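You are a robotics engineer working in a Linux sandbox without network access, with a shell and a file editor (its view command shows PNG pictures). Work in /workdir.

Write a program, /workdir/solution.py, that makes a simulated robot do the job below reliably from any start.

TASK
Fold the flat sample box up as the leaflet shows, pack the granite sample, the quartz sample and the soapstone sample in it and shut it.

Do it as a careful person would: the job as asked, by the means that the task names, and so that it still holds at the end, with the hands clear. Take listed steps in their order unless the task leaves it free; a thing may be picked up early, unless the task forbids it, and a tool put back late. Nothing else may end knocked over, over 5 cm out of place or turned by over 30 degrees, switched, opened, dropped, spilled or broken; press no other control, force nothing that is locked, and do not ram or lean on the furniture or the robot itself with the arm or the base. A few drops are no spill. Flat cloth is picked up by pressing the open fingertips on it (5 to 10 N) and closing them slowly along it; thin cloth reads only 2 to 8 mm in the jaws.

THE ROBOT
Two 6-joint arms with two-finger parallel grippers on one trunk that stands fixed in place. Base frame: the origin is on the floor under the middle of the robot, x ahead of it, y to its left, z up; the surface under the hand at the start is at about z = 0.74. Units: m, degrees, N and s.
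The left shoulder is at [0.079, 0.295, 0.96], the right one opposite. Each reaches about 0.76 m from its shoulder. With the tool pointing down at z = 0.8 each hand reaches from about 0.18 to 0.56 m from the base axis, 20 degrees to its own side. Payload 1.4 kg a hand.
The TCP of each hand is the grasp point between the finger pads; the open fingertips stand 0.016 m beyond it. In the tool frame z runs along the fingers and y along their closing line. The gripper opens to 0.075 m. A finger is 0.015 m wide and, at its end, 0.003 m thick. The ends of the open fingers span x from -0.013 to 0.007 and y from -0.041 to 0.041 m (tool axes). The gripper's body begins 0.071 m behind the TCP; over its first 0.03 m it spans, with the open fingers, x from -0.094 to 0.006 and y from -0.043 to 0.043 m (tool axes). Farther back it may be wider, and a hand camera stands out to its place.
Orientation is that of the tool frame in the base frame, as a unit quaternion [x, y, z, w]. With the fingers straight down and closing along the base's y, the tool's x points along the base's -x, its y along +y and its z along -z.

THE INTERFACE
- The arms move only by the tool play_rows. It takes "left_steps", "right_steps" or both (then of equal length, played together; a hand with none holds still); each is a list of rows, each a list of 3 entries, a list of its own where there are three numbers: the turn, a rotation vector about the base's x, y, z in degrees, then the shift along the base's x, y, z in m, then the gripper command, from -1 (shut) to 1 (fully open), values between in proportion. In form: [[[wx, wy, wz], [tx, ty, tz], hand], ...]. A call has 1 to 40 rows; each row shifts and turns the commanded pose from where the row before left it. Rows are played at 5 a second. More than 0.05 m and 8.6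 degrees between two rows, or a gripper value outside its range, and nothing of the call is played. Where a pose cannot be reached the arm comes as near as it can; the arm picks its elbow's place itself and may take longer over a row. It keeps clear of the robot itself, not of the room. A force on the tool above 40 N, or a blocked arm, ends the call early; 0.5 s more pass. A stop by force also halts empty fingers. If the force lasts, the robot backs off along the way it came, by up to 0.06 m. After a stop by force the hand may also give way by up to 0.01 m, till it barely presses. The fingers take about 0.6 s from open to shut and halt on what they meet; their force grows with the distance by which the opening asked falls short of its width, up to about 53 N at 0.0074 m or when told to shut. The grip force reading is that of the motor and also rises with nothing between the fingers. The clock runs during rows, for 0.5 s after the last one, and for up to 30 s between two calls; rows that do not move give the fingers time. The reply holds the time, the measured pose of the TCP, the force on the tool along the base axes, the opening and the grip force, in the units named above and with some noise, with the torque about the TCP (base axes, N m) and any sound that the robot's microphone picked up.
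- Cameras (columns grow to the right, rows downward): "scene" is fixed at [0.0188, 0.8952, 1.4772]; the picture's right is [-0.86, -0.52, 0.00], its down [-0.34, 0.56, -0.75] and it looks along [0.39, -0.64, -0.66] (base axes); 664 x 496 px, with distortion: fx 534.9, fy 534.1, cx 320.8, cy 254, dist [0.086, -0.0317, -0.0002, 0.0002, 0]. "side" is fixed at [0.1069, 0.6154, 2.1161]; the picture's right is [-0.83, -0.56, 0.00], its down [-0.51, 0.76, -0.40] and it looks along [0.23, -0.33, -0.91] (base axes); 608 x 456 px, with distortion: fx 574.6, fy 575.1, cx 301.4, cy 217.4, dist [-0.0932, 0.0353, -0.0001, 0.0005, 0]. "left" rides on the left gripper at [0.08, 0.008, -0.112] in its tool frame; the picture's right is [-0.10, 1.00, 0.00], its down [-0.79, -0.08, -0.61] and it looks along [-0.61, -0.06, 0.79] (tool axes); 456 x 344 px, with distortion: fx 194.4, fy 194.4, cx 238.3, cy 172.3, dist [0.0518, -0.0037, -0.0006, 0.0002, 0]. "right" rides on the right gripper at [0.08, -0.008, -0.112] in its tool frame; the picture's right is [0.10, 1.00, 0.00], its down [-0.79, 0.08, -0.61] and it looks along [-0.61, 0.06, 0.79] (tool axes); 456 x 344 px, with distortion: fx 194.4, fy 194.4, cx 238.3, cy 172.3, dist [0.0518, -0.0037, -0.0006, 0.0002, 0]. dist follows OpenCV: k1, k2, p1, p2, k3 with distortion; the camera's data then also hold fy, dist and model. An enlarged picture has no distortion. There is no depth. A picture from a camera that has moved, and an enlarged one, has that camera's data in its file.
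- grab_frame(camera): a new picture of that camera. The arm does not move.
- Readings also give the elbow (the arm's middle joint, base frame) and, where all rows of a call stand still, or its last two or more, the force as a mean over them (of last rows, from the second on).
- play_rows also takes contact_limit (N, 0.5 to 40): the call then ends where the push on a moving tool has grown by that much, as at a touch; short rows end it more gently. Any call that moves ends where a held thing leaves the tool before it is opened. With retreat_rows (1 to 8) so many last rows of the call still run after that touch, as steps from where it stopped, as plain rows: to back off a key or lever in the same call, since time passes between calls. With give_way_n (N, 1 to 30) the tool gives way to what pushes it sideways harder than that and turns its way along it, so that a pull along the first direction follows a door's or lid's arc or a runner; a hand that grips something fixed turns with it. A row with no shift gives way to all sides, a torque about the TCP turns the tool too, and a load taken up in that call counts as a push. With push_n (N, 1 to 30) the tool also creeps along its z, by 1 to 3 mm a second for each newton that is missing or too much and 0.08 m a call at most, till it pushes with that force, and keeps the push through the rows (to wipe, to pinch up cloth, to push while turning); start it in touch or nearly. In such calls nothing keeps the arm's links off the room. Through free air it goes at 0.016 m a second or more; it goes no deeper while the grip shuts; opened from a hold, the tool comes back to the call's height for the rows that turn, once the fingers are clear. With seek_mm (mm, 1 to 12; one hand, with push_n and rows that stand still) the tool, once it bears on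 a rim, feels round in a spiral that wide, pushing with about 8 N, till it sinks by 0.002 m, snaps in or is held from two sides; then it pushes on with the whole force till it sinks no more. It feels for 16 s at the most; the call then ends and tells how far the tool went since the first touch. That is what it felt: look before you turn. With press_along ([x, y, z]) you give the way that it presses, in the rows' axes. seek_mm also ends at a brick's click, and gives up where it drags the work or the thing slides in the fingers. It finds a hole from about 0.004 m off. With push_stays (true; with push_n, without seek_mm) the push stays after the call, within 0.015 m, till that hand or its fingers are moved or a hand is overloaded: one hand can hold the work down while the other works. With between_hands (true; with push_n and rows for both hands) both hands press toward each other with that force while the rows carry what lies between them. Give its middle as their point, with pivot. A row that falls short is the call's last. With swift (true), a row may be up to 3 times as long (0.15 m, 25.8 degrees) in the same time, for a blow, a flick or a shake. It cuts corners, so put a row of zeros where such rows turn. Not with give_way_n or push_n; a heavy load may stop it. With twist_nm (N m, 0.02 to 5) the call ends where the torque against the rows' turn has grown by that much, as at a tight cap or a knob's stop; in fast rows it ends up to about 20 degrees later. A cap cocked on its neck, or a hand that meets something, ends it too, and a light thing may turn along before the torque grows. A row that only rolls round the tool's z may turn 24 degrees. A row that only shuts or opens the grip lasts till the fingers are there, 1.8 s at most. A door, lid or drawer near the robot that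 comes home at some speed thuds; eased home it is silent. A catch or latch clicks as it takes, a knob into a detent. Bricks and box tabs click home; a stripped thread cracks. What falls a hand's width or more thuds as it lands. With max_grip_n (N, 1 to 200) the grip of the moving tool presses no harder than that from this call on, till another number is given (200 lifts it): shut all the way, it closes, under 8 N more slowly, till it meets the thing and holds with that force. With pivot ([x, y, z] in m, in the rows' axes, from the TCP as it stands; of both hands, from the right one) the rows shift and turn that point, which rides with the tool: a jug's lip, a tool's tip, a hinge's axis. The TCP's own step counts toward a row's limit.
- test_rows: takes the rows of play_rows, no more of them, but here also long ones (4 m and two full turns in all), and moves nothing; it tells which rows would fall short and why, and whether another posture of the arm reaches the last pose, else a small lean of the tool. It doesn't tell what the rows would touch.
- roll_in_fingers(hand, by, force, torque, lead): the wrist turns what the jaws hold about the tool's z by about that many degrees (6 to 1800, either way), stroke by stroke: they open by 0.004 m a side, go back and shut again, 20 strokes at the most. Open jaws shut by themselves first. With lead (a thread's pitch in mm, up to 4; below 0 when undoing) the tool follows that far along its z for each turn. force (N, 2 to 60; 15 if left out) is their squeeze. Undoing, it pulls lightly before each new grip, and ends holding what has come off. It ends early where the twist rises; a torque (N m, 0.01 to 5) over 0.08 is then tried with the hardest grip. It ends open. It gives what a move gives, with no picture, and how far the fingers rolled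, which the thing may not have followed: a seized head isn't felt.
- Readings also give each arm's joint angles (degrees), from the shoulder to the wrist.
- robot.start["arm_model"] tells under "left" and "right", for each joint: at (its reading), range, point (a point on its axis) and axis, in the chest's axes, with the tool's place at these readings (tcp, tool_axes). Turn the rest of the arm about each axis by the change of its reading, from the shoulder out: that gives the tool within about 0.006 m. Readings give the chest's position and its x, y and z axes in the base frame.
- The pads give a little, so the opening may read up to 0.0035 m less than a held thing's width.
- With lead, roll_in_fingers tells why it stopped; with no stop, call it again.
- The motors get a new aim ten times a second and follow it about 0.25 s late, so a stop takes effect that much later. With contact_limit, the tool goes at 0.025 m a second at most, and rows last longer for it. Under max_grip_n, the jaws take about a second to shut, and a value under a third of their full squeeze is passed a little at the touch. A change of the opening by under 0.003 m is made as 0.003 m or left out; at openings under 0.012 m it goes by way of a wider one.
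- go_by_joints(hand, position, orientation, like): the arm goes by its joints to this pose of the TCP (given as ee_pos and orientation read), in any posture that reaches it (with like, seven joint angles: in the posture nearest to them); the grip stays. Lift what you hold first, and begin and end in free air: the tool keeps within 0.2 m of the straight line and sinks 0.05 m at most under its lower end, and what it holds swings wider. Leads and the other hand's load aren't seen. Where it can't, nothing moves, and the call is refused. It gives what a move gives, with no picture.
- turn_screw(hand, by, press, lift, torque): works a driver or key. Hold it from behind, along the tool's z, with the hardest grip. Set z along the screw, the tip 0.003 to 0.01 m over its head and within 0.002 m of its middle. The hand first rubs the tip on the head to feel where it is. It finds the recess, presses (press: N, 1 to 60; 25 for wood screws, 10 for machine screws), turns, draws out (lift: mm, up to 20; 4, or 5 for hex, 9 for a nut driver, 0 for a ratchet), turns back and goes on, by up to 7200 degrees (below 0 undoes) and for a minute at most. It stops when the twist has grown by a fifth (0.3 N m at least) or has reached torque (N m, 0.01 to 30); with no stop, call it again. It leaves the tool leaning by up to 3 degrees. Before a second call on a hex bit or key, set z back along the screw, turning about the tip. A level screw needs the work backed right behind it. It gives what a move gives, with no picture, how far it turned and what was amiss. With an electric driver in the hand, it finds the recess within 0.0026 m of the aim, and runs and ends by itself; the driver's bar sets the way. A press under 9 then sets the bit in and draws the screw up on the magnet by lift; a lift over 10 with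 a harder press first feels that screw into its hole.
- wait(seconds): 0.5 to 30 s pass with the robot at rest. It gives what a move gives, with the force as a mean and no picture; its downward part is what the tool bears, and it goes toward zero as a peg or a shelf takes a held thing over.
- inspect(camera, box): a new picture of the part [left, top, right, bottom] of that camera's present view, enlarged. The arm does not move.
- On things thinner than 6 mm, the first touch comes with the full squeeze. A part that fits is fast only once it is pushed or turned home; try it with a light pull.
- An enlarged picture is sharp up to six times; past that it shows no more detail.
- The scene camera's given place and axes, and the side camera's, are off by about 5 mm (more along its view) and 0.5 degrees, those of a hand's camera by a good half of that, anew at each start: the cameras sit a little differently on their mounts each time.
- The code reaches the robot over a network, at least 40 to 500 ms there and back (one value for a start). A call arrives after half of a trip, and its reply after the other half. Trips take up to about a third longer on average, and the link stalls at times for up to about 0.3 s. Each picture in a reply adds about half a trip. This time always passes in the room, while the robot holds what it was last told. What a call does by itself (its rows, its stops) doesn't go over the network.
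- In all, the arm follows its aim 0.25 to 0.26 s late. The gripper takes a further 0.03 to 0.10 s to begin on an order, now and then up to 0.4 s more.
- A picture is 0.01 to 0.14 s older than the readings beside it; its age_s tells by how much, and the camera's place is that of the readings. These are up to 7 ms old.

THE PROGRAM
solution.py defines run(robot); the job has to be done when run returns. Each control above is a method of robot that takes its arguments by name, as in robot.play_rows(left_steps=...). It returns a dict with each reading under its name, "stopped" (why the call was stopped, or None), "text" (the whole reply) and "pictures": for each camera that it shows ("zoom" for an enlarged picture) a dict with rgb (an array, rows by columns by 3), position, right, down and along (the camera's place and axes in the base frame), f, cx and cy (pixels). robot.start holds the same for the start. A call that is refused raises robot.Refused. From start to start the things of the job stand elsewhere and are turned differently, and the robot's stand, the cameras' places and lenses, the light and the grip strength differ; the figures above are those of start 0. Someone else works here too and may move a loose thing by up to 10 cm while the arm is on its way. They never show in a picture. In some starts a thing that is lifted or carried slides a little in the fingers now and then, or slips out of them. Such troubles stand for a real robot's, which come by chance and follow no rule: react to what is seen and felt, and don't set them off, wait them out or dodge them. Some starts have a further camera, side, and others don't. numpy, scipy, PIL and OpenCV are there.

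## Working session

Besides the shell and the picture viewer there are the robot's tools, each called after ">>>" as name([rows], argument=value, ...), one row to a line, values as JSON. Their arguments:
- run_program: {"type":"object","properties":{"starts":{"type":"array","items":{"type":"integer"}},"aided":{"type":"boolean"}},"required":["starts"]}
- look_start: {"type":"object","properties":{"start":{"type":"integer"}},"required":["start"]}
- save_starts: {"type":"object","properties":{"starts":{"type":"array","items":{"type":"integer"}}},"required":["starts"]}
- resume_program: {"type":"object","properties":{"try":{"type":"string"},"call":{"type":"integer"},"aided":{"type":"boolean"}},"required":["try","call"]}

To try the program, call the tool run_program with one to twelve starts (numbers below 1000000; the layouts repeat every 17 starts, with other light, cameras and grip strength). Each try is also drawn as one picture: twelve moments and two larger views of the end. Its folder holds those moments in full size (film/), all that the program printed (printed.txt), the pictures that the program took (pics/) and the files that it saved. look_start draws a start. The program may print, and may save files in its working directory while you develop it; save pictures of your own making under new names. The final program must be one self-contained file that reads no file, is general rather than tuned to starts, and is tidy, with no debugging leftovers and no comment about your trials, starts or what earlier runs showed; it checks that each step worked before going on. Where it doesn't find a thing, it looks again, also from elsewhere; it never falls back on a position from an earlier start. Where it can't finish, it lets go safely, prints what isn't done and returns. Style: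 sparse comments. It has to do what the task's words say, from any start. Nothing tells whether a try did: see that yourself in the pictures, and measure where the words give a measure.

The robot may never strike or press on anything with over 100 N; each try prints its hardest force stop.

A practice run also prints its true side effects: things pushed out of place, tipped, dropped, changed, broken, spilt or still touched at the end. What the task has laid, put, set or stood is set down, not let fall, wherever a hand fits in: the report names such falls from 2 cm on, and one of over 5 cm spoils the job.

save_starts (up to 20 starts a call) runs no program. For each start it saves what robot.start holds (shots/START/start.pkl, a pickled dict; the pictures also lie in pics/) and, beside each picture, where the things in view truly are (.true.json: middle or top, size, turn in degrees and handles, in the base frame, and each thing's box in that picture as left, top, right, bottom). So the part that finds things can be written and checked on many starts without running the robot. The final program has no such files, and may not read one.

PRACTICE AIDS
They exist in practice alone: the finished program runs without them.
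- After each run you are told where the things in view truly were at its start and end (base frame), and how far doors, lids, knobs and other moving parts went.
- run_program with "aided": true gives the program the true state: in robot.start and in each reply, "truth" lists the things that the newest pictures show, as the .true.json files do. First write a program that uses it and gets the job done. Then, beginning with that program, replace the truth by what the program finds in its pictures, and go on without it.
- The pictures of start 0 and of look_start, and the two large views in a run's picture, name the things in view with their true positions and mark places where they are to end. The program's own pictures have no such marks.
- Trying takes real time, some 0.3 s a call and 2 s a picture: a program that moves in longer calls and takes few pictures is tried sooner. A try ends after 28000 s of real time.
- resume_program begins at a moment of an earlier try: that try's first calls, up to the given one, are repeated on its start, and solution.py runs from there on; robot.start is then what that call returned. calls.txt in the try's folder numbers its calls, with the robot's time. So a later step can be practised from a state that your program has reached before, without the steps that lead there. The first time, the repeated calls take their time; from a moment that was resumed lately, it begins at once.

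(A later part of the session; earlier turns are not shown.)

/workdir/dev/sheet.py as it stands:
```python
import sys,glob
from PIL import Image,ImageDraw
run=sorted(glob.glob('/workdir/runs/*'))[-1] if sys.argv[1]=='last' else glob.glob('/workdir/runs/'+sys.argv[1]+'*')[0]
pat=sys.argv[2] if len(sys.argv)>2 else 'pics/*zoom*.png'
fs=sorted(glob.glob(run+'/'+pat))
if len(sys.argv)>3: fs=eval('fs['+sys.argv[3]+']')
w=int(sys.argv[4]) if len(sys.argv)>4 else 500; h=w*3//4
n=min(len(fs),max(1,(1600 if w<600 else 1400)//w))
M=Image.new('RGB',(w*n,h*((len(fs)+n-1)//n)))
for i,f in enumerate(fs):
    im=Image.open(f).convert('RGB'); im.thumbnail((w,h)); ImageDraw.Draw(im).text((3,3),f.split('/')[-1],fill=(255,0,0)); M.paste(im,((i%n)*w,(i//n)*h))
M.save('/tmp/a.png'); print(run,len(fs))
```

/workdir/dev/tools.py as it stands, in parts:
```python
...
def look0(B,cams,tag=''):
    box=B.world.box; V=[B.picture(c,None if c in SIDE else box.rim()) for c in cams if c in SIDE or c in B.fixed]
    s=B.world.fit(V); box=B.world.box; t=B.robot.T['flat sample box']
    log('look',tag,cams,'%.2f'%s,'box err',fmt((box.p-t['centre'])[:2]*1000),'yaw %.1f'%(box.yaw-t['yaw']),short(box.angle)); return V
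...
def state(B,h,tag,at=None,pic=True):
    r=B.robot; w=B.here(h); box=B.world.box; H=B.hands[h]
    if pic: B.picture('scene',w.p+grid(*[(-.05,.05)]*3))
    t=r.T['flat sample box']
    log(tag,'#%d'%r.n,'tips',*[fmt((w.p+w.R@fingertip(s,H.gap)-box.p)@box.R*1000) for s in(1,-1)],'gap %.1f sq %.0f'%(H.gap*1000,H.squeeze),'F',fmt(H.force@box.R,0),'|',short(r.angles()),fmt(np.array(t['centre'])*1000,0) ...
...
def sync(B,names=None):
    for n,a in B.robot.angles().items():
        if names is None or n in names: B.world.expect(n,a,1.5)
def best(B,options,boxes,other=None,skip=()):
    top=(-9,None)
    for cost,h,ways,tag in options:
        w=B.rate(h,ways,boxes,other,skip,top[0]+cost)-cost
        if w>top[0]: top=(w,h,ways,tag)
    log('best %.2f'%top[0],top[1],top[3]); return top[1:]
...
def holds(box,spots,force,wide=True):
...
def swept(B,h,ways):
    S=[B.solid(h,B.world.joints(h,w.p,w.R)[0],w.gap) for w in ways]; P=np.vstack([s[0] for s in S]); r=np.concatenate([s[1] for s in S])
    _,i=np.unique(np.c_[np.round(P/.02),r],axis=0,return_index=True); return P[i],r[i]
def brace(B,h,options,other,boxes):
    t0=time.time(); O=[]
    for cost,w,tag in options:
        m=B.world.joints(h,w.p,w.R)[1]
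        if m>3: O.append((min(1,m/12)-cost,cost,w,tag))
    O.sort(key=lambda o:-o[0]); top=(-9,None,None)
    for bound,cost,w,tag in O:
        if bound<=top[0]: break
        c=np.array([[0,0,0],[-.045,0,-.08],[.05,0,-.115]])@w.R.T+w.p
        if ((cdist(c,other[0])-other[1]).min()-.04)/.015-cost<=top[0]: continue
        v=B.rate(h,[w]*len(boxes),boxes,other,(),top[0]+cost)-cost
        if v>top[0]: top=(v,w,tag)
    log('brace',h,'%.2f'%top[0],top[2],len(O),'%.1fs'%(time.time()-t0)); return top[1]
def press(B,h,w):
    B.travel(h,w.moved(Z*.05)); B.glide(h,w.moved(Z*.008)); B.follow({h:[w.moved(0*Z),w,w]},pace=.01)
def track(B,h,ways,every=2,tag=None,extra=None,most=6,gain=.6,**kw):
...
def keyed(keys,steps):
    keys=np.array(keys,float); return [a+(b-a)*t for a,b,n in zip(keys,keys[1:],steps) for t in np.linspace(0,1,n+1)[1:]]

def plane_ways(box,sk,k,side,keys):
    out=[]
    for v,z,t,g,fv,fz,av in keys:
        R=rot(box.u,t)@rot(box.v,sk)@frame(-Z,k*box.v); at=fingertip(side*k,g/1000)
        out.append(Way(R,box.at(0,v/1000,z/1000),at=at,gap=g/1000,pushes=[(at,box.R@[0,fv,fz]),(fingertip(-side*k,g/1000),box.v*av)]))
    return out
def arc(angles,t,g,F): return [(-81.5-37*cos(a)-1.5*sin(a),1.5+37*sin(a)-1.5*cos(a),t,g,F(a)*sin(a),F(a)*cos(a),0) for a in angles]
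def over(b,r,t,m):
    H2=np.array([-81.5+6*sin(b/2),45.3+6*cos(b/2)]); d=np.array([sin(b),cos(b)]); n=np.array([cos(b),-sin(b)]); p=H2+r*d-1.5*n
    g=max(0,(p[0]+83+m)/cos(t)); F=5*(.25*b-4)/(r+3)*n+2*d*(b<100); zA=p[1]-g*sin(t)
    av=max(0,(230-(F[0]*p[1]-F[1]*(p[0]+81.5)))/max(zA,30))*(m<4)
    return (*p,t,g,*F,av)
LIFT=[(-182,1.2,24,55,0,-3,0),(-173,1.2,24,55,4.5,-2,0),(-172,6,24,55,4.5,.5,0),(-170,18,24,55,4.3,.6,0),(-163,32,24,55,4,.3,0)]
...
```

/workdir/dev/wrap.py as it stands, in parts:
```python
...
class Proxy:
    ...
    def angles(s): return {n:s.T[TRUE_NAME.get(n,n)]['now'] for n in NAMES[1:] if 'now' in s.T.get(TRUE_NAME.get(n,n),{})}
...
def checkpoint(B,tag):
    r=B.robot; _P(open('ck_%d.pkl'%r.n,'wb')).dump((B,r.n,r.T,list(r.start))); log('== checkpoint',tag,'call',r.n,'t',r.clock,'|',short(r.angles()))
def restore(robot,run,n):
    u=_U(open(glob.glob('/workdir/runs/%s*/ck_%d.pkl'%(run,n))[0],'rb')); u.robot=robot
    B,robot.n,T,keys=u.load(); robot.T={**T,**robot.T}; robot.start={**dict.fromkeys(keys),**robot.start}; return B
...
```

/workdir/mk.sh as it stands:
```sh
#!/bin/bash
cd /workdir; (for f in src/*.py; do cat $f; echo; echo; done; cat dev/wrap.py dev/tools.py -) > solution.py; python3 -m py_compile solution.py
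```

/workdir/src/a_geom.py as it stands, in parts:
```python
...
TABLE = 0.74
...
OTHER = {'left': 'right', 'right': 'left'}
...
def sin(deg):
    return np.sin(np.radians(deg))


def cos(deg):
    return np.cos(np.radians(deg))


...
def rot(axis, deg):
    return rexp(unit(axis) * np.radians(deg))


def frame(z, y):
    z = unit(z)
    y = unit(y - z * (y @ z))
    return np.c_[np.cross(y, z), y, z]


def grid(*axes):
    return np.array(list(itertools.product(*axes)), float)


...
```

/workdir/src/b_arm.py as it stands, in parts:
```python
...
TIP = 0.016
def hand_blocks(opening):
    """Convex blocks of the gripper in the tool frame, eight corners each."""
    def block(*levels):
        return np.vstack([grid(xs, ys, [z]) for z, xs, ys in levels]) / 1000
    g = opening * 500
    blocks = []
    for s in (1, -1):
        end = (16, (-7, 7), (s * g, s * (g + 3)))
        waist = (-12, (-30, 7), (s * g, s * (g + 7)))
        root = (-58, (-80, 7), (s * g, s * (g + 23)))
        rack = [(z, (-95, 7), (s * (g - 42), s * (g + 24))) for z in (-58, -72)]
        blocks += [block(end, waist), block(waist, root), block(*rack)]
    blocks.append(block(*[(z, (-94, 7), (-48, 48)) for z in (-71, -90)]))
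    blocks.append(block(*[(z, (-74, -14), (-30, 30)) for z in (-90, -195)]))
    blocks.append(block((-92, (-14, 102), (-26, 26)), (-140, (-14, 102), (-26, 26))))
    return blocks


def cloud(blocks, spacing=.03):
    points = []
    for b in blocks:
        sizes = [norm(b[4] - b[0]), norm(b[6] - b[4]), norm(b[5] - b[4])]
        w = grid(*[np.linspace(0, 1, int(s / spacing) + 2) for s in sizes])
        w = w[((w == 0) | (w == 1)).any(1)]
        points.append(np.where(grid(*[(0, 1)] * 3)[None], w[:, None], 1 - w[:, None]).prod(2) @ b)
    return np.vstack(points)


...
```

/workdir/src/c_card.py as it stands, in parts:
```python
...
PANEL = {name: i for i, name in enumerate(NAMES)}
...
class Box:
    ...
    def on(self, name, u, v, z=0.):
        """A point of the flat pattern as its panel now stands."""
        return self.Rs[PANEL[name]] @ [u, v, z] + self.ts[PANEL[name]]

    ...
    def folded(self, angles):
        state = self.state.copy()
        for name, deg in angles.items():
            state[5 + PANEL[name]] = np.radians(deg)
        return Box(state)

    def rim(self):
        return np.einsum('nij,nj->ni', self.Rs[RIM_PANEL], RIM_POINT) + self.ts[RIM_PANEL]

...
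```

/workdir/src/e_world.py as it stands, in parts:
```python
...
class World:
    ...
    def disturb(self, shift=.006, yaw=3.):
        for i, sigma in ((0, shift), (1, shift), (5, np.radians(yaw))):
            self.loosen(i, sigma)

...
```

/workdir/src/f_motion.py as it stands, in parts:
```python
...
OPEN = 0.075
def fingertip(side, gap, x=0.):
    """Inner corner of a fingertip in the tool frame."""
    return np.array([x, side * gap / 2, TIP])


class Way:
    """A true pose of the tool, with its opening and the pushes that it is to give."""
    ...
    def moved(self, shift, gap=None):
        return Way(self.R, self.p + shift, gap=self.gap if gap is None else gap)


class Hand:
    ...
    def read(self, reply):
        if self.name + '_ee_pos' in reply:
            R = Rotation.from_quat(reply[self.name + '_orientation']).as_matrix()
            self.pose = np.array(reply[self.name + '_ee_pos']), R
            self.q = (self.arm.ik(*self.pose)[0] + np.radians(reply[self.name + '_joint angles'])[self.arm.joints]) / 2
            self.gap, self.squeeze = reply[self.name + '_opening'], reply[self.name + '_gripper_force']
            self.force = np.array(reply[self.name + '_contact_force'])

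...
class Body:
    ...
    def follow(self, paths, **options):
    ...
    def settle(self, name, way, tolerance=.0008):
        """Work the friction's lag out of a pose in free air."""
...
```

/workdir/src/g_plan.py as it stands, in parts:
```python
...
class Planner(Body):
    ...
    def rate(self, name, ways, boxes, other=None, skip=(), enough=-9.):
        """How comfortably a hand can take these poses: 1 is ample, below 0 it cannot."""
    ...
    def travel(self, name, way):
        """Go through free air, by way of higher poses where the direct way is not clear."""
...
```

```bash
cd /workdir; sed 's/np.float64//g' $(ls -d runs/* | tail -1)/log.txt
```

```text
best 1.00 left ('left', 0, 1)
look  ['left', 'scene'] 0.60 box err [-0.5 -0.0] yaw -0.4 left=79 lfe=92 lbe=88 right=85 rfe=93 rbe=88 rw=1
== checkpoint dragged call 183 t 342.4 | left=82 lfe=92 lbe=88 right=86 rfe=93 rbe=87
best 0.63 right (0, -1)
brace left 0.87 ((0.04), (0.03), 40, 300, -1) 336 0.1s
look  ['right'] 0.61 box err [-4.9 1.4] yaw 0.6 left=79 lfe=92 lbe=88 right=85 rfe=93 rbe=88 rw=1
== checkpoint ready call 192 t 362.4 | left=82 lfe=92 lbe=88 right=92 rfe=93 rbe=85
lift 0 miss [3.5 -5.5 -0.1] gap 55.1/55.0 sq 0 extra [0.0 0.0 0.0] 
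lift 2 miss [3.9 0.4 2.7] gap 55.5/55.0 sq 2 extra [0.0 0.0 0.0] 
lift 4 miss [4.0 1.1 1.4] gap 55.5/55.0 sq 2 extra [0.0 0.0 0.0] front=4 top=2 inner=2
lift 6 miss [4.4 3.2 3.8] gap 55.5/55.0 sq 2 extra [0.0 0.0 0.0] front=7 top=4 inner=3
lift 8 miss [4.7 4.9 5.6] gap 55.5/55.0 sq 2 extra [0.0 0.0 0.0] front=8 top=5 inner=4
lifted #198 tips [-4.8 -168.3 26.7] [-4.6 -117.2 48.5] gap 55.5 sq 2 F [-0 -5 -2] | front=8 top=5 inner=4 back=2 left=82 lfe=92 lbe=88 right=92 rfe=93 rbe=85 [364 227 744] -22.0 2
under 0 miss [5.5 17.9 10.2] gap 55.5/55.0 sq 2 extra [0.0 0.0 0.0] front=2 top=2 inner=2
under 2 miss [5.7 30.8 18.0] gap 55.6/55.0 sq 2 extra [0.0 0.0 0.0] front=-2 top=-1
under 4 miss [5.5 43.2 13.8] gap 55.9/55.0 sq 4 extra [0.0 0.0 0.0] front=-2 top=-1
under #202 tips [-6.4 -167.5 -1.0] [-4.6 -115.3 18.9] gap 55.9 sq 4 F [-3 -18 11] | front=-2 top=-1 back=1 left=82 lfe=92 lbe=88 right=92 rfe=93 rbe=85 [366 228 743] -23.0 1
erect 0 miss [6.7 42.2 18.2] gap 55.8/55.0 sq 4 extra [0.0 0.0 0.0] front=3 top=1
erect 2 miss [6.8 48.0 24.2] gap 56.2/55.0 sq 6 extra [1.2 4.4 -2.6] front=3 top=4 inner=4
erect 4 miss [6.4 46.6 30.8] gap 56.3/55.0 sq 7 extra [1.4 5.3 -2.5] front=2 top=5 inner=5
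erect 6 miss [6.7 58.8 37.0] gap 56.6/55.0 sq 9 extra [1.3 5.7 -1.2] top=6 inner=7
erect #207 tips [-8.0 -145.0 6.9] [-5.3 -91.0 23.7] gap 56.6 sq 9 F [-2 -25 3] | top=6 inner=7 left=82 lfe=92 lbe=88 right=86 rfe=93 rbe=84 [382 249 741] -26.0 0
== checkpoint erect (0, -1) call 208 t 383.9 | top=1 inner=1 left=82 lfe=92 lbe=88 right=86 rfe=93 rbe=84
```

```bash
cd /workdir; python3 - <<'E'
s=open('src/b_arm.py').read()
s=s.replace('''def cloud(blocks''','''def finger_distance(Q, opening):
    """Rough distance of points in the tool frame from the fingers."""
    x, y, z = Q.T
    width, thickness = (np.interp(z, (-.058, -.012, TIP), size) for size in ((.08, .03, .007), (.023, .007, .003)))
    y = abs(y) - opening / 2
    return np.max([z - TIP, -.06 - z, x - .007, .7 * (-x - width), y - thickness, -y], 0)


def cloud(blocks''').replace("return blocks\n\n\n\n    def link_balls","return blocks\n\n    def link_balls")
open('src/b_arm.py','w').write(s)
s=open('dev/tools.py').read()
s=s.replace("        v=B.rate(h,[w]*len(boxes)","        rim=boxes[0].rim(); rim=rim[rim[:,2]>TABLE+.012]; fd=finger_distance((rim-w.p)@w.R,w.gap).min()/.015\n        if fd-cost<=top[0]: continue\n        v=B.rate(h,[w]*len(boxes)").replace("top[0]+cost)-cost\n        if v>top[0]: top=(v,w,tag)","top[0]+cost); v=min(v,fd)-cost\n        if v>top[0]: top=(v,w,tag)")
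a=s.index('LIFT=[')
s=s[:a]+'''LIFT=[(-182,1.2,24,55,0,-3,0),(-173,1.2,24,55,4.5,-2,0),(-172,6,24,55,4.5,.5,0),(-169,20,24,55,4.3,.6,0),(-160,38,24,55,4,.3,0),(-146,55,24,55,3.5,.3,0),(-131,66,24,55,3,.5,0)]
UNDER=[(-180,8,32,0,0,0,0),(-150,8,32,0,1,0,0),(-122,9,32,0,3,0,0)]
PUSH=arc(np.arange(20,91,10),32,0,lambda a:1.5+4.2*a/90)
ROUND=[PUSH[-1],(-83,45,32,0,5,1,0),(-80,52,32,8,4.5,0,0),over(45,8,32,10),over(68,16,32,10),over(90,22,30,10),over(105,27,23,3),over(125,30,13,0),over(150,32,5,0),over(170,33,2,-1)]
'''
open('dev/tools.py','w').write(s)
E
cat > /tmp/front.py <<'E'
def front_plan(B,h):
    box=B.world.box; O=[]
    F=lambda f,b: box.folded({'front':f,'top':b/2,'inner':b/2}); bs=[F(0,0),F(22,43),F(90,25),F(90,90),F(90,170)]
    for sk,k in itertools.product((0,12,-12),(1,-1)):
        O.append((abs(sk)/100,h,plane_ways(box,sk,k,-1,[LIFT[0]])+plane_ways(box,sk,k,1,[UNDER[-1],PUSH[-1],ROUND[5],ROUND[-1]]),(sk,k)))
    _,ways,t=best(B,O,bs); return t,brace(B,OTHER[h],holds(box,grid((-.04,-.02,0,.02,.04),(0,.015,.03)),22,False),swept(B,h,ways),[box])
def erect(B,h,t):
    W=B.world; w=plane_ways(W.box,*t,-1,[(-185,8,24,55,0,0,0)])[0]; B.travel(h,w.moved(Z*.05)); W.disturb(.004,1); look0(B,[h]); box=W.box
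    B.settle(h,plane_ways(box,*t,-1,[(-184,5,24,55,0,0,0)])[0],.001); checkpoint(B,'ready')
    track(B,h,plane_ways(box,*t,-1,[LIFT[0]]+keyed(LIFT,(2,2,2,2,2,2))),3,'lift',gain=0,pace=.008); state(B,h,'lifted')
    B.follow({h:plane_ways(box,*t,-1,[(-150,62,24,55,1,0,0),(-165,70,24,55,0,0,0),(-195,70,28,20,0,0,0),(-200,50,32,0,0,0,0),(-195,15,32,0,0,0,0)])}); B.hands[h].trim*=0; state(B,h,'released')
def roll(B,h,t):
    box=B.world.box; B.settle(h,plane_ways(box,*t,1,[(-190,8,32,0,0,0,0)])[0],.002)
    track(B,h,plane_ways(box,*t,1,keyed(UNDER,(2,4))),2,'under',gain=0,pace=.01); state(B,h,'under')
    e=track(B,h,plane_ways(box,*t,1,PUSH),2,'push',pace=.01); state(B,h,'pushed'); checkpoint(B,'pushed %s'%e)
    track(B,h,plane_ways(box,*t,1,keyed(ROUND,(1,1,2,2,2,2,2,2,2))),2,'round',extra=e*.5,pace=.008); state(B,h,'rolled'); checkpoint(B,'rolled')
E
(cat /tmp/front.py; cat <<'E') | ./mk.sh
def run(robot):
    robot=Proxy(robot); B=restore(robot,'033',183); W=B.world; sync(B)
    t,w=front_plan(B,'right'); press(B,'left',w); erect(B,'right',t); checkpoint(B,'erect %s'%(t,)); roll(B,'right',t)
E
```

```text
(no output)
```

>>> resume_program(try="033_start5", call=183, aided=true)

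```text
start 5: the program ran to its end; ended at 399 s after 36 calls; force stops 0; side effects: sample box is still touched; picture: runs/034_start5/film.png
truly, at the start (base frame, m): flat sample box middle [0.427, 0.203, 0.741], turned -82.0 degrees; granite sample middle [0.448, -0.008, 0.764], turned -106.0 degrees; flat sample box inside top [0.429, 0.203, 0.743], turned -82.0 degrees; quartz sample middle [0.424, -0.082, 0.764], turned -111.0 degrees; soapstone sample middle [0.4, -0.157, 0.764], turned -107.0 degrees; stone sample board middle [0.424, -0.082, 0.747], turned -108.0 degrees; flat sample box wall top middle [0.3, 0.186, 0.741], turned to -0.0 degrees (shut 90.0, open 0.0); flat sample box inner wall middle [0.276, 0.182, 0.741], turned to 0.0 degrees (shut 90.0, open 0.0); flat sample box front wall middle [0.325, 0.189, 0.741], turned to -0.0 degrees (shut 90.0, open 0.0); flat sample box right front ear middle [0.339, 0.072, 0.741], turned to -0.0 degrees (shut 90.0, open 0.0); flat sample box right side middle [0.443, 0.086, 0.741], turned to 0.0 degrees (shut 90.0, open 0.0); flat sample box left front ear middle [0.307, 0.306, 0.741], turned to -0.0 degrees (shut 90.0, open 0.0); flat sample box left side middle [0.411, 0.32, 0.741], turned to 0.0 degrees (shut 90.0, open 0.0); flat sample box back wall middle [0.53, 0.217, 0.741], turned to -0.0 degrees (shut 90.0, open 0.0); flat sample box right back ear middle [0.545, 0.1, 0.741], turned to 0.0 degrees (shut 90.0, open 0.0); flat sample box left back ear middle [0.513, 0.334, 0.741], turned to 0.0 degrees (shut 90.0, open 0.0)
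truly, at the end (base frame, m): flat sample box middle [0.358, 0.227, 0.741], turned -21.0 degrees; granite sample middle [0.448, -0.008, 0.764], turned -106.0 degrees; flat sample box inside top [0.358, 0.228, 0.743], turned -21.0 degrees; quartz sample middle [0.424, -0.082, 0.764], turned -111.0 degrees; soapstone sample middle [0.4, -0.157, 0.764], turned -107.0 degrees; flat sample box front wall middle [0.32, 0.13, 0.742], turned to 0.1 degrees (shut 90.0, open 0.0); flat sample box left back ear middle [0.316, 0.328, 0.766], turned to 88.0 degrees (shut 90.0, open 0.0); flat sample box wall top middle [0.311, 0.107, 0.742], turned to 0.6 degrees (shut 90.0, open 0.0); flat sample box right front ear middle [0.396, 0.129, 0.765], turned to 92.9 degrees (shut 90.0, open 0.0); flat sample box back wall middle [0.395, 0.323, 0.742], turned to 0.0 degrees (shut 90.0, open 0.0); flat sample box left front ear middle [0.262, 0.181, 0.767], turned to 92.3 degrees (shut 90.0, open 0.0); flat sample box left side middle [0.265, 0.263, 0.763], turned to 81.8 degrees (shut 90.0, open 0.0); flat sample box inner wall middle [0.302, 0.084, 0.742], turned to 0.5 degrees (shut 90.0, open 0.0); flat sample box right back ear middle [0.455, 0.274, 0.764], turned to 86.6 degrees (shut 90.0, open 0.0); flat sample box right side middle [0.449, 0.191, 0.763], turned to 86.2 degrees (shut 90.0, open 0.0); flat sample box lid middle [0.431, 0.414, 0.742], turned to -0.0 degrees (shut 90.0, open 0.0)
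truly, parts that move: flat sample box wall top turns from 90 (shut) to 0 (open) degrees: -0 at the start, -0 to 0.6 on the way, 0.6 at the end; flat sample box inner wall turns from 90 (shut) to 0 (open) degrees: 0 at the start, 0 to 0.5 on the way, 0.5 at the end; flat sample box front wall turns from 90 (shut) to 0 (open) degrees: -0 at the start, -1.2 to 0.1 on the way, 0.1 at the end; flat sample box right front ear turns from 90 (shut) to 0 (open) degrees: -0 at the start, -0 to 93 on the way, 92.9 at the end; flat sample box right side turns from 90 (shut) to 0 (open) degrees: 0 at the start, 0 to 86.4 on the way, 86.2 at the end; flat sample box left front ear turns from 90 (shut) to 0 (open) degrees: -0 at the start, -0 to 92.3 on the way, 92.3 at the end; flat sample box left side turns from 90 (shut) to 0 (open) degrees: 0 at the start, 0 to 82.3 on the way, 81.8 at the end; flat sample box back wall turns from 90 (shut) to 0 (open) degrees: -0 at the start, -0 to 0.2 on the way, 0 at the end
```

```bash
cd /workdir; sed 's/np.float64//g; s/left=.*rbe=[0-9]*//' $(ls -d runs/* | tail -1)/log.txt;  python3 dev/sheet.py last 'pics/*zoom*.png' '-4:' 400
```

```text
best 0.63 right (0, -1)
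brace left 0.87 ((-0.02), (0.03), 25, 270, -1) 843 0.2s
look  ['right'] 0.55 box err [-2.2 -1.6] yaw -0.5 
== checkpoint ready call 191 t 359.8 | 
lift 0 miss [2.9 -29.0 -16.1] gap 54.6/55.0 sq 0 extra [0.0 0.0 0.0] 
lift 3 miss [1.6 -39.7 -27.7] gap 54.6/55.0 sq 0 extra [0.0 0.0 0.0] 
lift 6 miss [1.2 -34.2 -23.1] gap 54.6/55.0 sq 0 extra [0.0 0.0 0.0] 
lift 9 miss [1.0 -28.0 -21.2] gap 54.6/55.0 sq 0 extra [0.0 0.0 0.0] 
lift 12 miss [1.5 -25.8 -19.7] gap 54.6/55.0 sq 0 extra [0.0 0.0 0.0] 
lifted #197 tips [-0.9 -103.6 83.1] [-2.1 -56.5 110.6] gap 54.6 sq 0 F [0 -5 -0] |  [358 227 741] -21.0 0
released #199 tips [-1.7 -193.1 15.9] [-1.7 -193.1 15.9] gap 0.0 sq 42 F [-0 -2 3] |  [358 227 741] -21.0 0
== checkpoint erect (0, -1) call 199 t 371.8 | 
under 0 miss [-2.5 -7.9 -5.7] gap 0.0/0.0 sq 43 extra [0.0 0.0 0.0] 
under 2 miss [-2.6 -13.6 -11.2] gap 0.0/0.0 sq 42 extra [0.0 0.0 0.0] 
under 4 miss [-2.9 -22.5 -18.1] gap 0.0/0.0 sq 42 extra [0.0 0.0 0.0] 
under #205 tips [2.9 -99.5 27.1] [2.9 -99.5 27.1] gap 0.0 sq 42 F [1 -4 0] |  [358 227 741] -21.0 0
push 0 miss [-4.9 -23.0 -21.2] gap 0.0/0.0 sq 43 extra [0.0 0.0 0.0] 
push 2 miss [-1.1 -17.0 -17.1] gap 0.0/0.0 sq 43 extra [-0.8 -2.7 0.5] 
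push 4 miss [0.8 -14.3 -13.6] gap 0.0/0.0 sq 42 extra [-0.9 -3.7 -0.1] 
push 6 miss [2.8 -5.3 -3.6] gap 0.0/0.0 sq 43 extra [-0.8 -4.6 -0.5] 
pushed #210 tips [-2.8 -77.7 42.1] [-2.8 -77.7 42.1] gap 0.0 sq 43 F [0 -5 0] |  [358 227 741] -21.0 0
== checkpoint pushed [-2.4388 -4.5284 -0.3899] call 210 t 384.1 | 
round 0 miss [1.2 -15.8 -11.0] gap 8.1/8.0 sq 0 extra [-0.3 -2.6 -0.2] 
round 2 miss [1.8 5.8 5.7] gap 22.0/21.7 sq 0 extra [-0.5 -4.8 0.7] 
round 4 miss [2.6 18.7 17.6] gap 34.1/34.3 sq 0 extra [-0.4 -4.5 1.0] 
round 6 miss [1.7 24.7 20.2] gap 43.9/43.6 sq 0 extra [-0.3 -4.1 2.4] 
round 8 miss [-1.0 -10.2 -7.9] gap 38.0/38.8 sq 0 extra [-0.4 -3.1 3.7] 
round 10 miss [0.5 -5.1 -3.8] gap 32.0/33.1 sq 0 extra [-0.5 -3.8 3.6] 
round 12 miss [-0.8 -5.6 -6.3] gap 24.4/24.7 sq 0 extra [-0.4 -4.1 3.3] 
round 14 miss [-1.3 -5.1 -9.2] gap 13.5/13.7 sq 0 extra [-0.4 -4.2 2.6] 
rolled #219 tips [1.3 -76.8 22.1] [1.3 -63.3 23.0] gap 13.5 sq 0 F [-1 -10 0] |  [358 227 741] -21.0 0
== checkpoint rolled call 219 t 398.6 | 
/workdir/runs/034_start5 4
```

View /tmp/a.png

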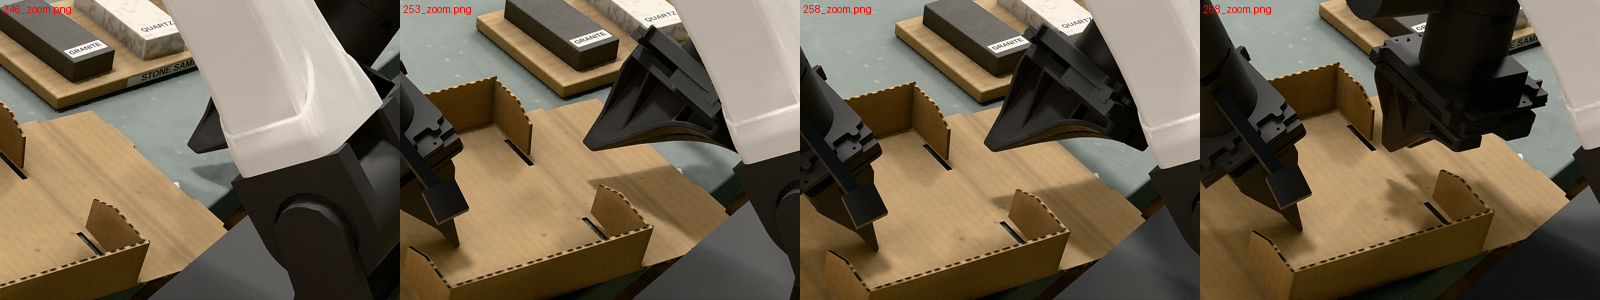

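```bash
cd /workdir; python3 - <<'E'
s=open('dev/tools.py').read()
a=s.index('LIFT=['); b=s.index('UNDER=')
s=s[:a]+'''LIFT=[(-179,.6,12,55,0,-6,0),(-173,.6,12,55,6,-6,0),(-173,1,12,55,5,0,0),(-172,8,14,55,5,.6,0),(-169,20,18,55,4.8,.6,0),(-160,38,22,55,4.5,.3,0),(-146,55,24,55,4,.3,0),(-131,66,24,55,3.5,.5,0)]
'''+s[b:]
open('dev/tools.py','w').write(s)
s=open('/tmp/front.py').read()
s=s.replace("(-185,8,24,55,0,0,0)","(-180,8,12,55,0,0,0)").replace("(-184,5,24,55,0,0,0)","(-179,4,12,55,0,0,0)").replace("[LIFT[0]]+keyed(LIFT,(2,2,2,2,2,2))),3","[LIFT[0]]*3+keyed(LIFT,(3,3,2,2,2,3,3))),3")
open('/tmp/front.py','w').write(s)
E
(cat /tmp/front.py; cat <<'E') | ./mk.sh
def run(robot):
    robot=Proxy(robot); B=restore(robot,'033',183); W=B.world; sync(B)
    t,w=front_plan(B,'right'); press(B,'left',w); erect(B,'right',t); checkpoint(B,'erect %s'%(t,))
    if robot.angles()['front']>5: roll(B,'right',t)
E
```

```text
(no output)
```

>>> resume_program(try="033_start5", call=183, aided=true)

```text
start 5: the program ran to its end; ended at 405 s after 39 calls; force stops 0; side effects: sample box is still touched; sample box roll is still touched; sample box inner is still touched; picture: runs/035_start5/film.png
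truly, at the start (base frame, m): flat sample box middle [0.427, 0.203, 0.741], turned -82.0 degrees; granite sample middle [0.448, -0.008, 0.764], turned -106.0 degrees; flat sample box inside top [0.429, 0.203, 0.743], turned -82.0 degrees; quartz sample middle [0.424, -0.082, 0.764], turned -111.0 degrees; soapstone sample middle [0.4, -0.157, 0.764], turned -107.0 degrees; stone sample board middle [0.424, -0.082, 0.747], turned -108.0 degrees; flat sample box wall top middle [0.3, 0.186, 0.741], turned to -0.0 degrees (shut 90.0, open 0.0); flat sample box inner wall middle [0.276, 0.182, 0.741], turned to 0.0 degrees (shut 90.0, open 0.0); flat sample box front wall middle [0.325, 0.189, 0.741], turned to -0.0 degrees (shut 90.0, open 0.0); flat sample box right front ear middle [0.339, 0.072, 0.741], turned to -0.0 degrees (shut 90.0, open 0.0); flat sample box right side middle [0.443, 0.086, 0.741], turned to 0.0 degrees (shut 90.0, open 0.0); flat sample box left front ear middle [0.307, 0.306, 0.741], turned to -0.0 degrees (shut 90.0, open 0.0); flat sample box left side middle [0.411, 0.32, 0.741], turned to 0.0 degrees (shut 90.0, open 0.0); flat sample box back wall middle [0.53, 0.217, 0.741], turned to -0.0 degrees (shut 90.0, open 0.0); flat sample box right back ear middle [0.545, 0.1, 0.741], turned to 0.0 degrees (shut 90.0, open 0.0); flat sample box left back ear middle [0.513, 0.334, 0.741], turned to 0.0 degrees (shut 90.0, open 0.0)
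truly, at the end (base frame, m): flat sample box middle [0.361, 0.233, 0.741], turned -21.0 degrees; granite sample middle [0.448, -0.008, 0.764], turned -106.0 degrees; flat sample box inside top [0.362, 0.235, 0.743], turned -21.0 degrees; quartz sample middle [0.424, -0.082, 0.764], turned -111.0 degrees; soapstone sample middle [0.4, -0.157, 0.764], turned -107.0 degrees; flat sample box wall top middle [0.341, 0.181, 0.78], turned to 7.4 degrees (shut 90.0, open 0.0); flat sample box inner wall middle [0.347, 0.196, 0.798], turned to 1.5 degrees (shut 90.0, open 0.0); flat sample box front wall middle [0.336, 0.168, 0.76], turned to 123.4 degrees (shut 90.0, open 0.0); flat sample box back wall middle [0.399, 0.329, 0.741], turned to 0.0 degrees (shut 90.0, open 0.0); flat sample box left back ear middle [0.303, 0.341, 0.774], turned to 88.0 degrees (shut 90.0, open 0.0); flat sample box left side middle [0.258, 0.274, 0.757], turned to 45.7 degrees (shut 90.0, open 0.0); flat sample box left front ear middle [0.244, 0.223, 0.763], turned to 161.2 degrees (shut 90.0, open 0.0); flat sample box right front ear middle [0.44, 0.146, 0.763], turned to 161.4 degrees (shut 90.0, open 0.0); flat sample box right back ear middle [0.478, 0.273, 0.774], turned to 86.5 degrees (shut 90.0, open 0.0); flat sample box right side middle [0.465, 0.192, 0.757], turned to 45.9 degrees (shut 90.0, open 0.0); flat sample box lid middle [0.435, 0.42, 0.742], turned to -0.0 degrees (shut 90.0, open 0.0)
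truly, parts that move: flat sample box wall top turns from 90 (shut) to 0 (open) degrees: -0 at the start, -0 to 10.9 on the way, 7.4 at the end; flat sample box inner wall turns from 90 (shut) to 0 (open) degrees: 0 at the start, 0 to 9.5 on the way, 1.5 at the end; flat sample box front wall turns from 90 (shut) to 0 (open) degrees: -0 at the start, -0 to 123.4 on the way, 123.4 at the end; flat sample box right front ear turns from 90 (shut) to 0 (open) degrees: -0 at the start, -0 to 161.4 on the way, 161.4 at the end; flat sample box right side turns from 90 (shut) to 0 (open) degrees: 0 at the start, 0 to 86.3 on the way, 45.9 at the end; flat sample box left front ear turns from 90 (shut) to 0 (open) degrees: -0 at the start, -0 to 161.2 on the way, 161.2 at the end; flat sample box left side turns from 90 (shut) to 0 (open) degrees: 0 at the start, 0 to 81.8 on the way, 45.7 at the end; flat sample box back wall turns from 90 (shut) to 0 (open) degrees: -0 at the start, -0 to -0 on the way, 0 at the end
```

```bash
cd /workdir; sed 's/np.float64//g; s/left=.*rbe=[0-9]*//' $(ls -d runs/* | tail -1)/log.txt;  python3 dev/sheet.py last 'pics/*zoom*.png' '-4:' 400
```

```text
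best 0.63 right (0, -1)
brace left 0.87 ((-0.02), (0.03), 25, 270, -1) 843 0.2s
look  ['right'] 0.57 box err [-1.4 -1.1] yaw -0.5 
== checkpoint ready call 192 t 361.1 | 
lift 0 miss [4.0 1.6 1.0] gap 54.5/55.0 sq 0 extra [0.0 0.0 0.0] 
lift 3 miss [5.8 0.4 2.4] gap 55.1/55.0 sq 3 extra [0.0 0.0 0.0] 
lift 6 miss [5.2 1.6 4.1] gap 55.1/55.0 sq 2 extra [0.0 0.0 0.0] 
lift 9 miss [4.6 3.2 3.4] gap 55.1/55.0 sq 2 extra [0.0 0.0 0.0] front=6 top=4 inner=3
lift 12 miss [4.0 5.1 4.2] gap 55.0/55.0 sq 2 extra [0.0 0.0 0.0] front=16 top=10 inner=9
lift 15 miss [3.7 1.3 0.3] gap 54.9/55.0 sq 2 extra [0.0 0.0 0.0] front=34 top=11 inner=10
lift 18 miss [1.6 -12.2 -8.6] gap 54.9/55.0 sq 2 extra [0.0 0.0 0.0] front=60 top=8 inner=7
lifted #200 tips [-1.6 -118.1 73.2] [-1.6 -69.3 98.4] gap 54.9 sq 2 F [-0 -7 0] | front=60 top=8 inner=7  [358 227 741] -21.0 0
released #202 tips [-1.4 -195.6 13.7] [-1.4 -195.6 13.7] gap 0.0 sq 43 F [-1 0 2] | front=27 top=1 inner=1  [358 227 741] -21.0 0
== checkpoint erect (0, -1) call 202 t 377.5 | front=27 top=1 inner=1 
under 0 miss [-1.8 1.9 0.7] gap 0.0/0.0 sq 42 extra [0.0 0.0 0.0] front=27 top=1 inner=1
under 2 miss [-1.3 21.7 10.1] gap 0.0/0.0 sq 42 extra [0.0 0.0 0.0] front=22 top=1 inner=1
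under 4 miss [-1.3 37.2 11.4] gap 0.0/0.0 sq 42 extra [0.0 0.0 0.0] front=22 top=1 inner=1
under #208 tips [1.3 -159.2 -2.4] [1.3 -159.2 -2.4] gap 0.0 sq 42 F [-0 -20 14] | front=22 top=1 inner=1  [358 227 741] -21.0 0
push 0 miss [-2.1 44.9 18.6] gap 0.0/0.0 sq 42 extra [0.0 0.0 0.0] front=24 top=1 inner=1
push 2 miss [-3.2 -33.7 -36.7] gap 0.0/0.0 sq 42 extra [0.5 5.0 -3.3] front=91 top=10 inner=8
push 4 miss [0.6 -16.5 -13.4] gap 0.0/0.0 sq 43 extra [-0.1 1.6 -3.4] front=91 top=4 inner=3
push 6 miss [1.4 -5.6 -7.2] gap 0.0/0.0 sq 42 extra [-0.3 -0.5 -2.8] front=91 top=3 inner=2
pushed #213 tips [-1.4 -77.4 45.7] [-1.4 -77.4 45.7] gap 0.0 sq 42 F [0 -14 5] | front=91 top=3 inner=2  [361 233 741] -22.0 0
== checkpoint pushed [-0.0731 -0.1719 -3.7191] call 213 t 391.3 | front=91 top=3 inner=2 
round 0 miss [1.7 -1.3 5.7] gap 7.8/8.0 sq 0 extra [-0.0 -0.1 -1.9] front=91 top=3 inner=2
round 2 miss [2.0 4.2 9.9] gap 21.5/21.7 sq 0 extra [-0.3 -1.9 0.2] front=90 top=3 inner=2
round 4 miss [1.9 13.2 9.6] gap 34.5/34.3 sq 0 extra [-0.5 -3.1 2.2] front=91 top=3 inner=2
round 6 miss [2.6 19.3 1.8] gap 43.8/43.6 sq 0 extra [-0.2 -1.9 2.0] front=93 top=4 inner=2
round 8 miss [2.6 14.5 -0.9] gap 40.0/38.8 sq 0 extra [0.8 1.9 -1.5] front=107 top=8 inner=2
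round 10 miss [2.0 9.8 -9.9] gap 32.5/33.1 sq 0 extra [1.4 4.4 -3.8] front=112 top=10 inner=2
round 12 miss [0.3 -2.2 -18.2] gap 23.9/24.7 sq 0 extra [1.3 4.0 -4.3] front=119 top=9 inner=2
round 14 miss [0.9 -14.3 -22.4] gap 13.7/13.7 sq 0 extra [1.2 3.3 -4.9] front=123 top=7 inner=2
rolled #222 tips [-0.9 -67.7 35.0] [-1.0 -54.0 36.4] gap 13.7 sq 0 F [-2 -14 9] | front=123 top=7 inner=2  [361 233 741] -21.0 0
== checkpoint rolled call 222 t 404.6 | front=123 top=7 inner=2 
/workdir/runs/035_start5 4
```

View /tmp/a.png

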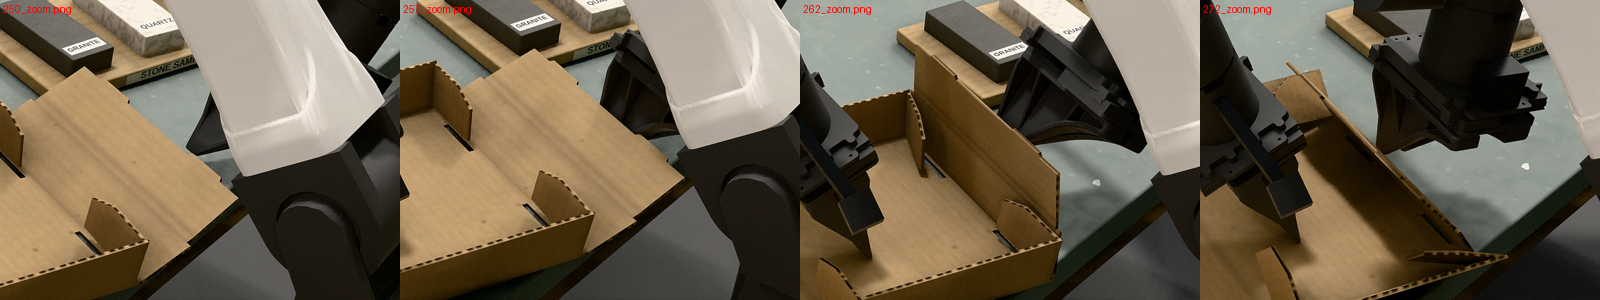

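```bash
cd /workdir; cat > /tmp/front2.py <<'E'
def roll_ways(box,sk,k,keys,u=.053):
    out=[]
    for f,b,t,r,perp,rad,m,fa in keys:
        bx=box.folded({'front':f,'top':b/2,'inner':b/2}); R=rot(box.u,t)@rot(box.v,sk)@frame(-Z,k*box.v); _,d,n=bx.Rs[PANEL['inner']].T
        p=bx.on('inner',u,-.1313-r/1000,-.0015-max(0,.0447-r/1000)*max(0,sin(min(98-t-f-b,90)))); apex=bx.on('front',u,-.1253,-.0015)
        back=np.interp(b,(80,100),(.003,0)); g=np.clip(((p-apex)@box.v-back+m/1000)/cos(t),0,OPEN); at=fingertip(k,g+2*back)
        out.append(Way(R,p,at=at,gap=g,pushes=[(at,n*perp+d*rad),(fingertip(-k,g)-Z*max(0,(apex-p)[2]),box.v*fa)]))
    return out
def ROLL(f0,b0): return [(f0,b0,35,36,0,0,-9,0),(f0+14,b0+9,35,36,1.8,1,-9,0),(62,15,22,36,2.5,1,-9,0),(85,20,5,36,3.1,.8,-9,0),(89,32,4,36,4.2,2.2,-9,0),(90,46,6,36,5,2.4,0,0),(90,66,10,35,5.6,1.2,8,0),(90,90,14,34,6.2,-1,8,0),(90,112,8,33,6.6,-1,1,2),(90,135,1,33,7,0,-1,7),(90,170,0,34,7.5,0,-1,8.5)]
E
(cat /tmp/front.py /tmp/front2.py; cat <<'E') | ./mk.sh
def run(robot):
    robot=Proxy(robot); B=restore(robot,'035',202); W=B.world; sync(B); h='right'; t=(0,-1); box=W.box; f0=box.angle['front']; b0=box.angle['top']+box.angle['inner']
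    K=ROLL(f0,b0); u=-.053; w=roll_ways(box,*t,K[:1],u)[0]; B.settle(h,w.moved(-box.v*.012),.001); B.settle(h,w.moved(-box.v*.003),.001); e=None
    for i,n in enumerate((4,4,6,2,2,4,4,4,4,4)):
        e=track(B,h,roll_ways(box,*t,keyed(K[i:i+2],[n]),u),2,'%d/%d'%K[i+1][:2],extra=e,most=3,gain=.5,pace=.008)
        if i in(2,4,6,7,8,9): state(B,h,'')
    checkpoint(B,'rolled')
E
```

```text
(no output)
```

>>> resume_program(try="035_start5", call=202, aided=true)

```text
start 5: the program ran to its end; ended at 413 s after 33 calls; force stops 0; side effects: sample box is still touched; picture: runs/036_start5/film.png
truly, at the start (base frame, m): flat sample box middle [0.427, 0.203, 0.741], turned -82.0 degrees; granite sample middle [0.448, -0.008, 0.764], turned -106.0 degrees; flat sample box inside top [0.429, 0.203, 0.743], turned -82.0 degrees; quartz sample middle [0.424, -0.082, 0.764], turned -111.0 degrees; soapstone sample middle [0.4, -0.157, 0.764], turned -107.0 degrees; stone sample board middle [0.424, -0.082, 0.747], turned -108.0 degrees; flat sample box wall top middle [0.3, 0.186, 0.741], turned to -0.0 degrees (shut 90.0, open 0.0); flat sample box inner wall middle [0.276, 0.182, 0.741], turned to 0.0 degrees (shut 90.0, open 0.0); flat sample box front wall middle [0.325, 0.189, 0.741], turned to -0.0 degrees (shut 90.0, open 0.0); flat sample box right front ear middle [0.339, 0.072, 0.741], turned to -0.0 degrees (shut 90.0, open 0.0); flat sample box right side middle [0.443, 0.086, 0.741], turned to 0.0 degrees (shut 90.0, open 0.0); flat sample box left front ear middle [0.307, 0.306, 0.741], turned to -0.0 degrees (shut 90.0, open 0.0); flat sample box left side middle [0.411, 0.32, 0.741], turned to 0.0 degrees (shut 90.0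, open 0.0); flat sample box back wall middle [0.53, 0.217, 0.741], turned to -0.0 degrees (shut 90.0, open 0.0); flat sample box right back ear middle [0.545, 0.1, 0.741], turned to 0.0 degrees (shut 90.0, open 0.0); flat sample box left back ear middle [0.513, 0.334, 0.741], turned to 0.0 degrees (shut 90.0, open 0.0)
truly, at the end (base frame, m): flat sample box middle [0.358, 0.227, 0.741], turned -21.0 degrees; granite sample middle [0.448, -0.008, 0.764], turned -106.0 degrees; flat sample box inside top [0.358, 0.228, 0.743], turned -21.0 degrees; quartz sample middle [0.424, -0.082, 0.764], turned -111.0 degrees; soapstone sample middle [0.4, -0.157, 0.764], turned -107.0 degrees; flat sample box left front ear middle [0.262, 0.181, 0.767], turned to 92.3 degrees (shut 90.0, open 0.0); flat sample box front wall middle [0.322, 0.134, 0.754], turned to 34.1 degrees (shut 90.0, open 0.0); flat sample box left back ear middle [0.316, 0.328, 0.766], turned to 88.0 degrees (shut 90.0, open 0.0); flat sample box wall top middle [0.314, 0.115, 0.768], turned to 0.5 degrees (shut 90.0, open 0.0); flat sample box back wall middle [0.395, 0.323, 0.742], turned to 0.0 degrees (shut 90.0, open 0.0); flat sample box left side middle [0.265, 0.263, 0.763], turned to 81.1 degrees (shut 90.0, open 0.0); flat sample box inner wall middle [0.307, 0.096, 0.782], turned to 0.7 degrees (shut 90.0, open 0.0); flat sample box right back ear middle [0.455, 0.274, 0.764], turned to 86.6 degrees (shut 90.0, open 0.0); flat sample box right front ear middle [0.396, 0.129, 0.765], turned to 92.9 degrees (shut 90.0, open 0.0); flat sample box right side middle [0.449, 0.191, 0.763], turned to 86.2 degrees (shut 90.0, open 0.0); flat sample box lid middle [0.431, 0.414, 0.742], turned to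 -0.0 degrees (shut 90.0, open 0.0)
truly, parts that move: flat sample box wall top turns from 90 (shut) to 0 (open) degrees: -0 at the start, -0 to 10.9 on the way, 0.5 at the end; flat sample box inner wall turns from 90 (shut) to 0 (open) degrees: 0 at the start, 0 to 9.5 on the way, 0.7 at the end; flat sample box front wall turns from 90 (shut) to 0 (open) degrees: -0 at the start, -0 to 60 on the way, 34.1 at the end; flat sample box right front ear turns from 90 (shut) to 0 (open) degrees: -0 at the start, -0 to 92.9 on the way, 92.9 at the end; flat sample box right side turns from 90 (shut) to 0 (open) degrees: 0 at the start, 0 to 86.3 on the way, 86.2 at the end; flat sample box left front ear turns from 90 (shut) to 0 (open) degrees: -0 at the start, -0 to 98.3 on the way, 92.3 at the end; flat sample box left side turns from 90 (shut) to 0 (open) degrees: 0 at the start, 0 to 81.8 on the way, 81.1 at the end; flat sample box back wall turns from 90 (shut) to 0 (open) degrees: -0 at the start, -0 to -0 on the way, 0 at the end
```

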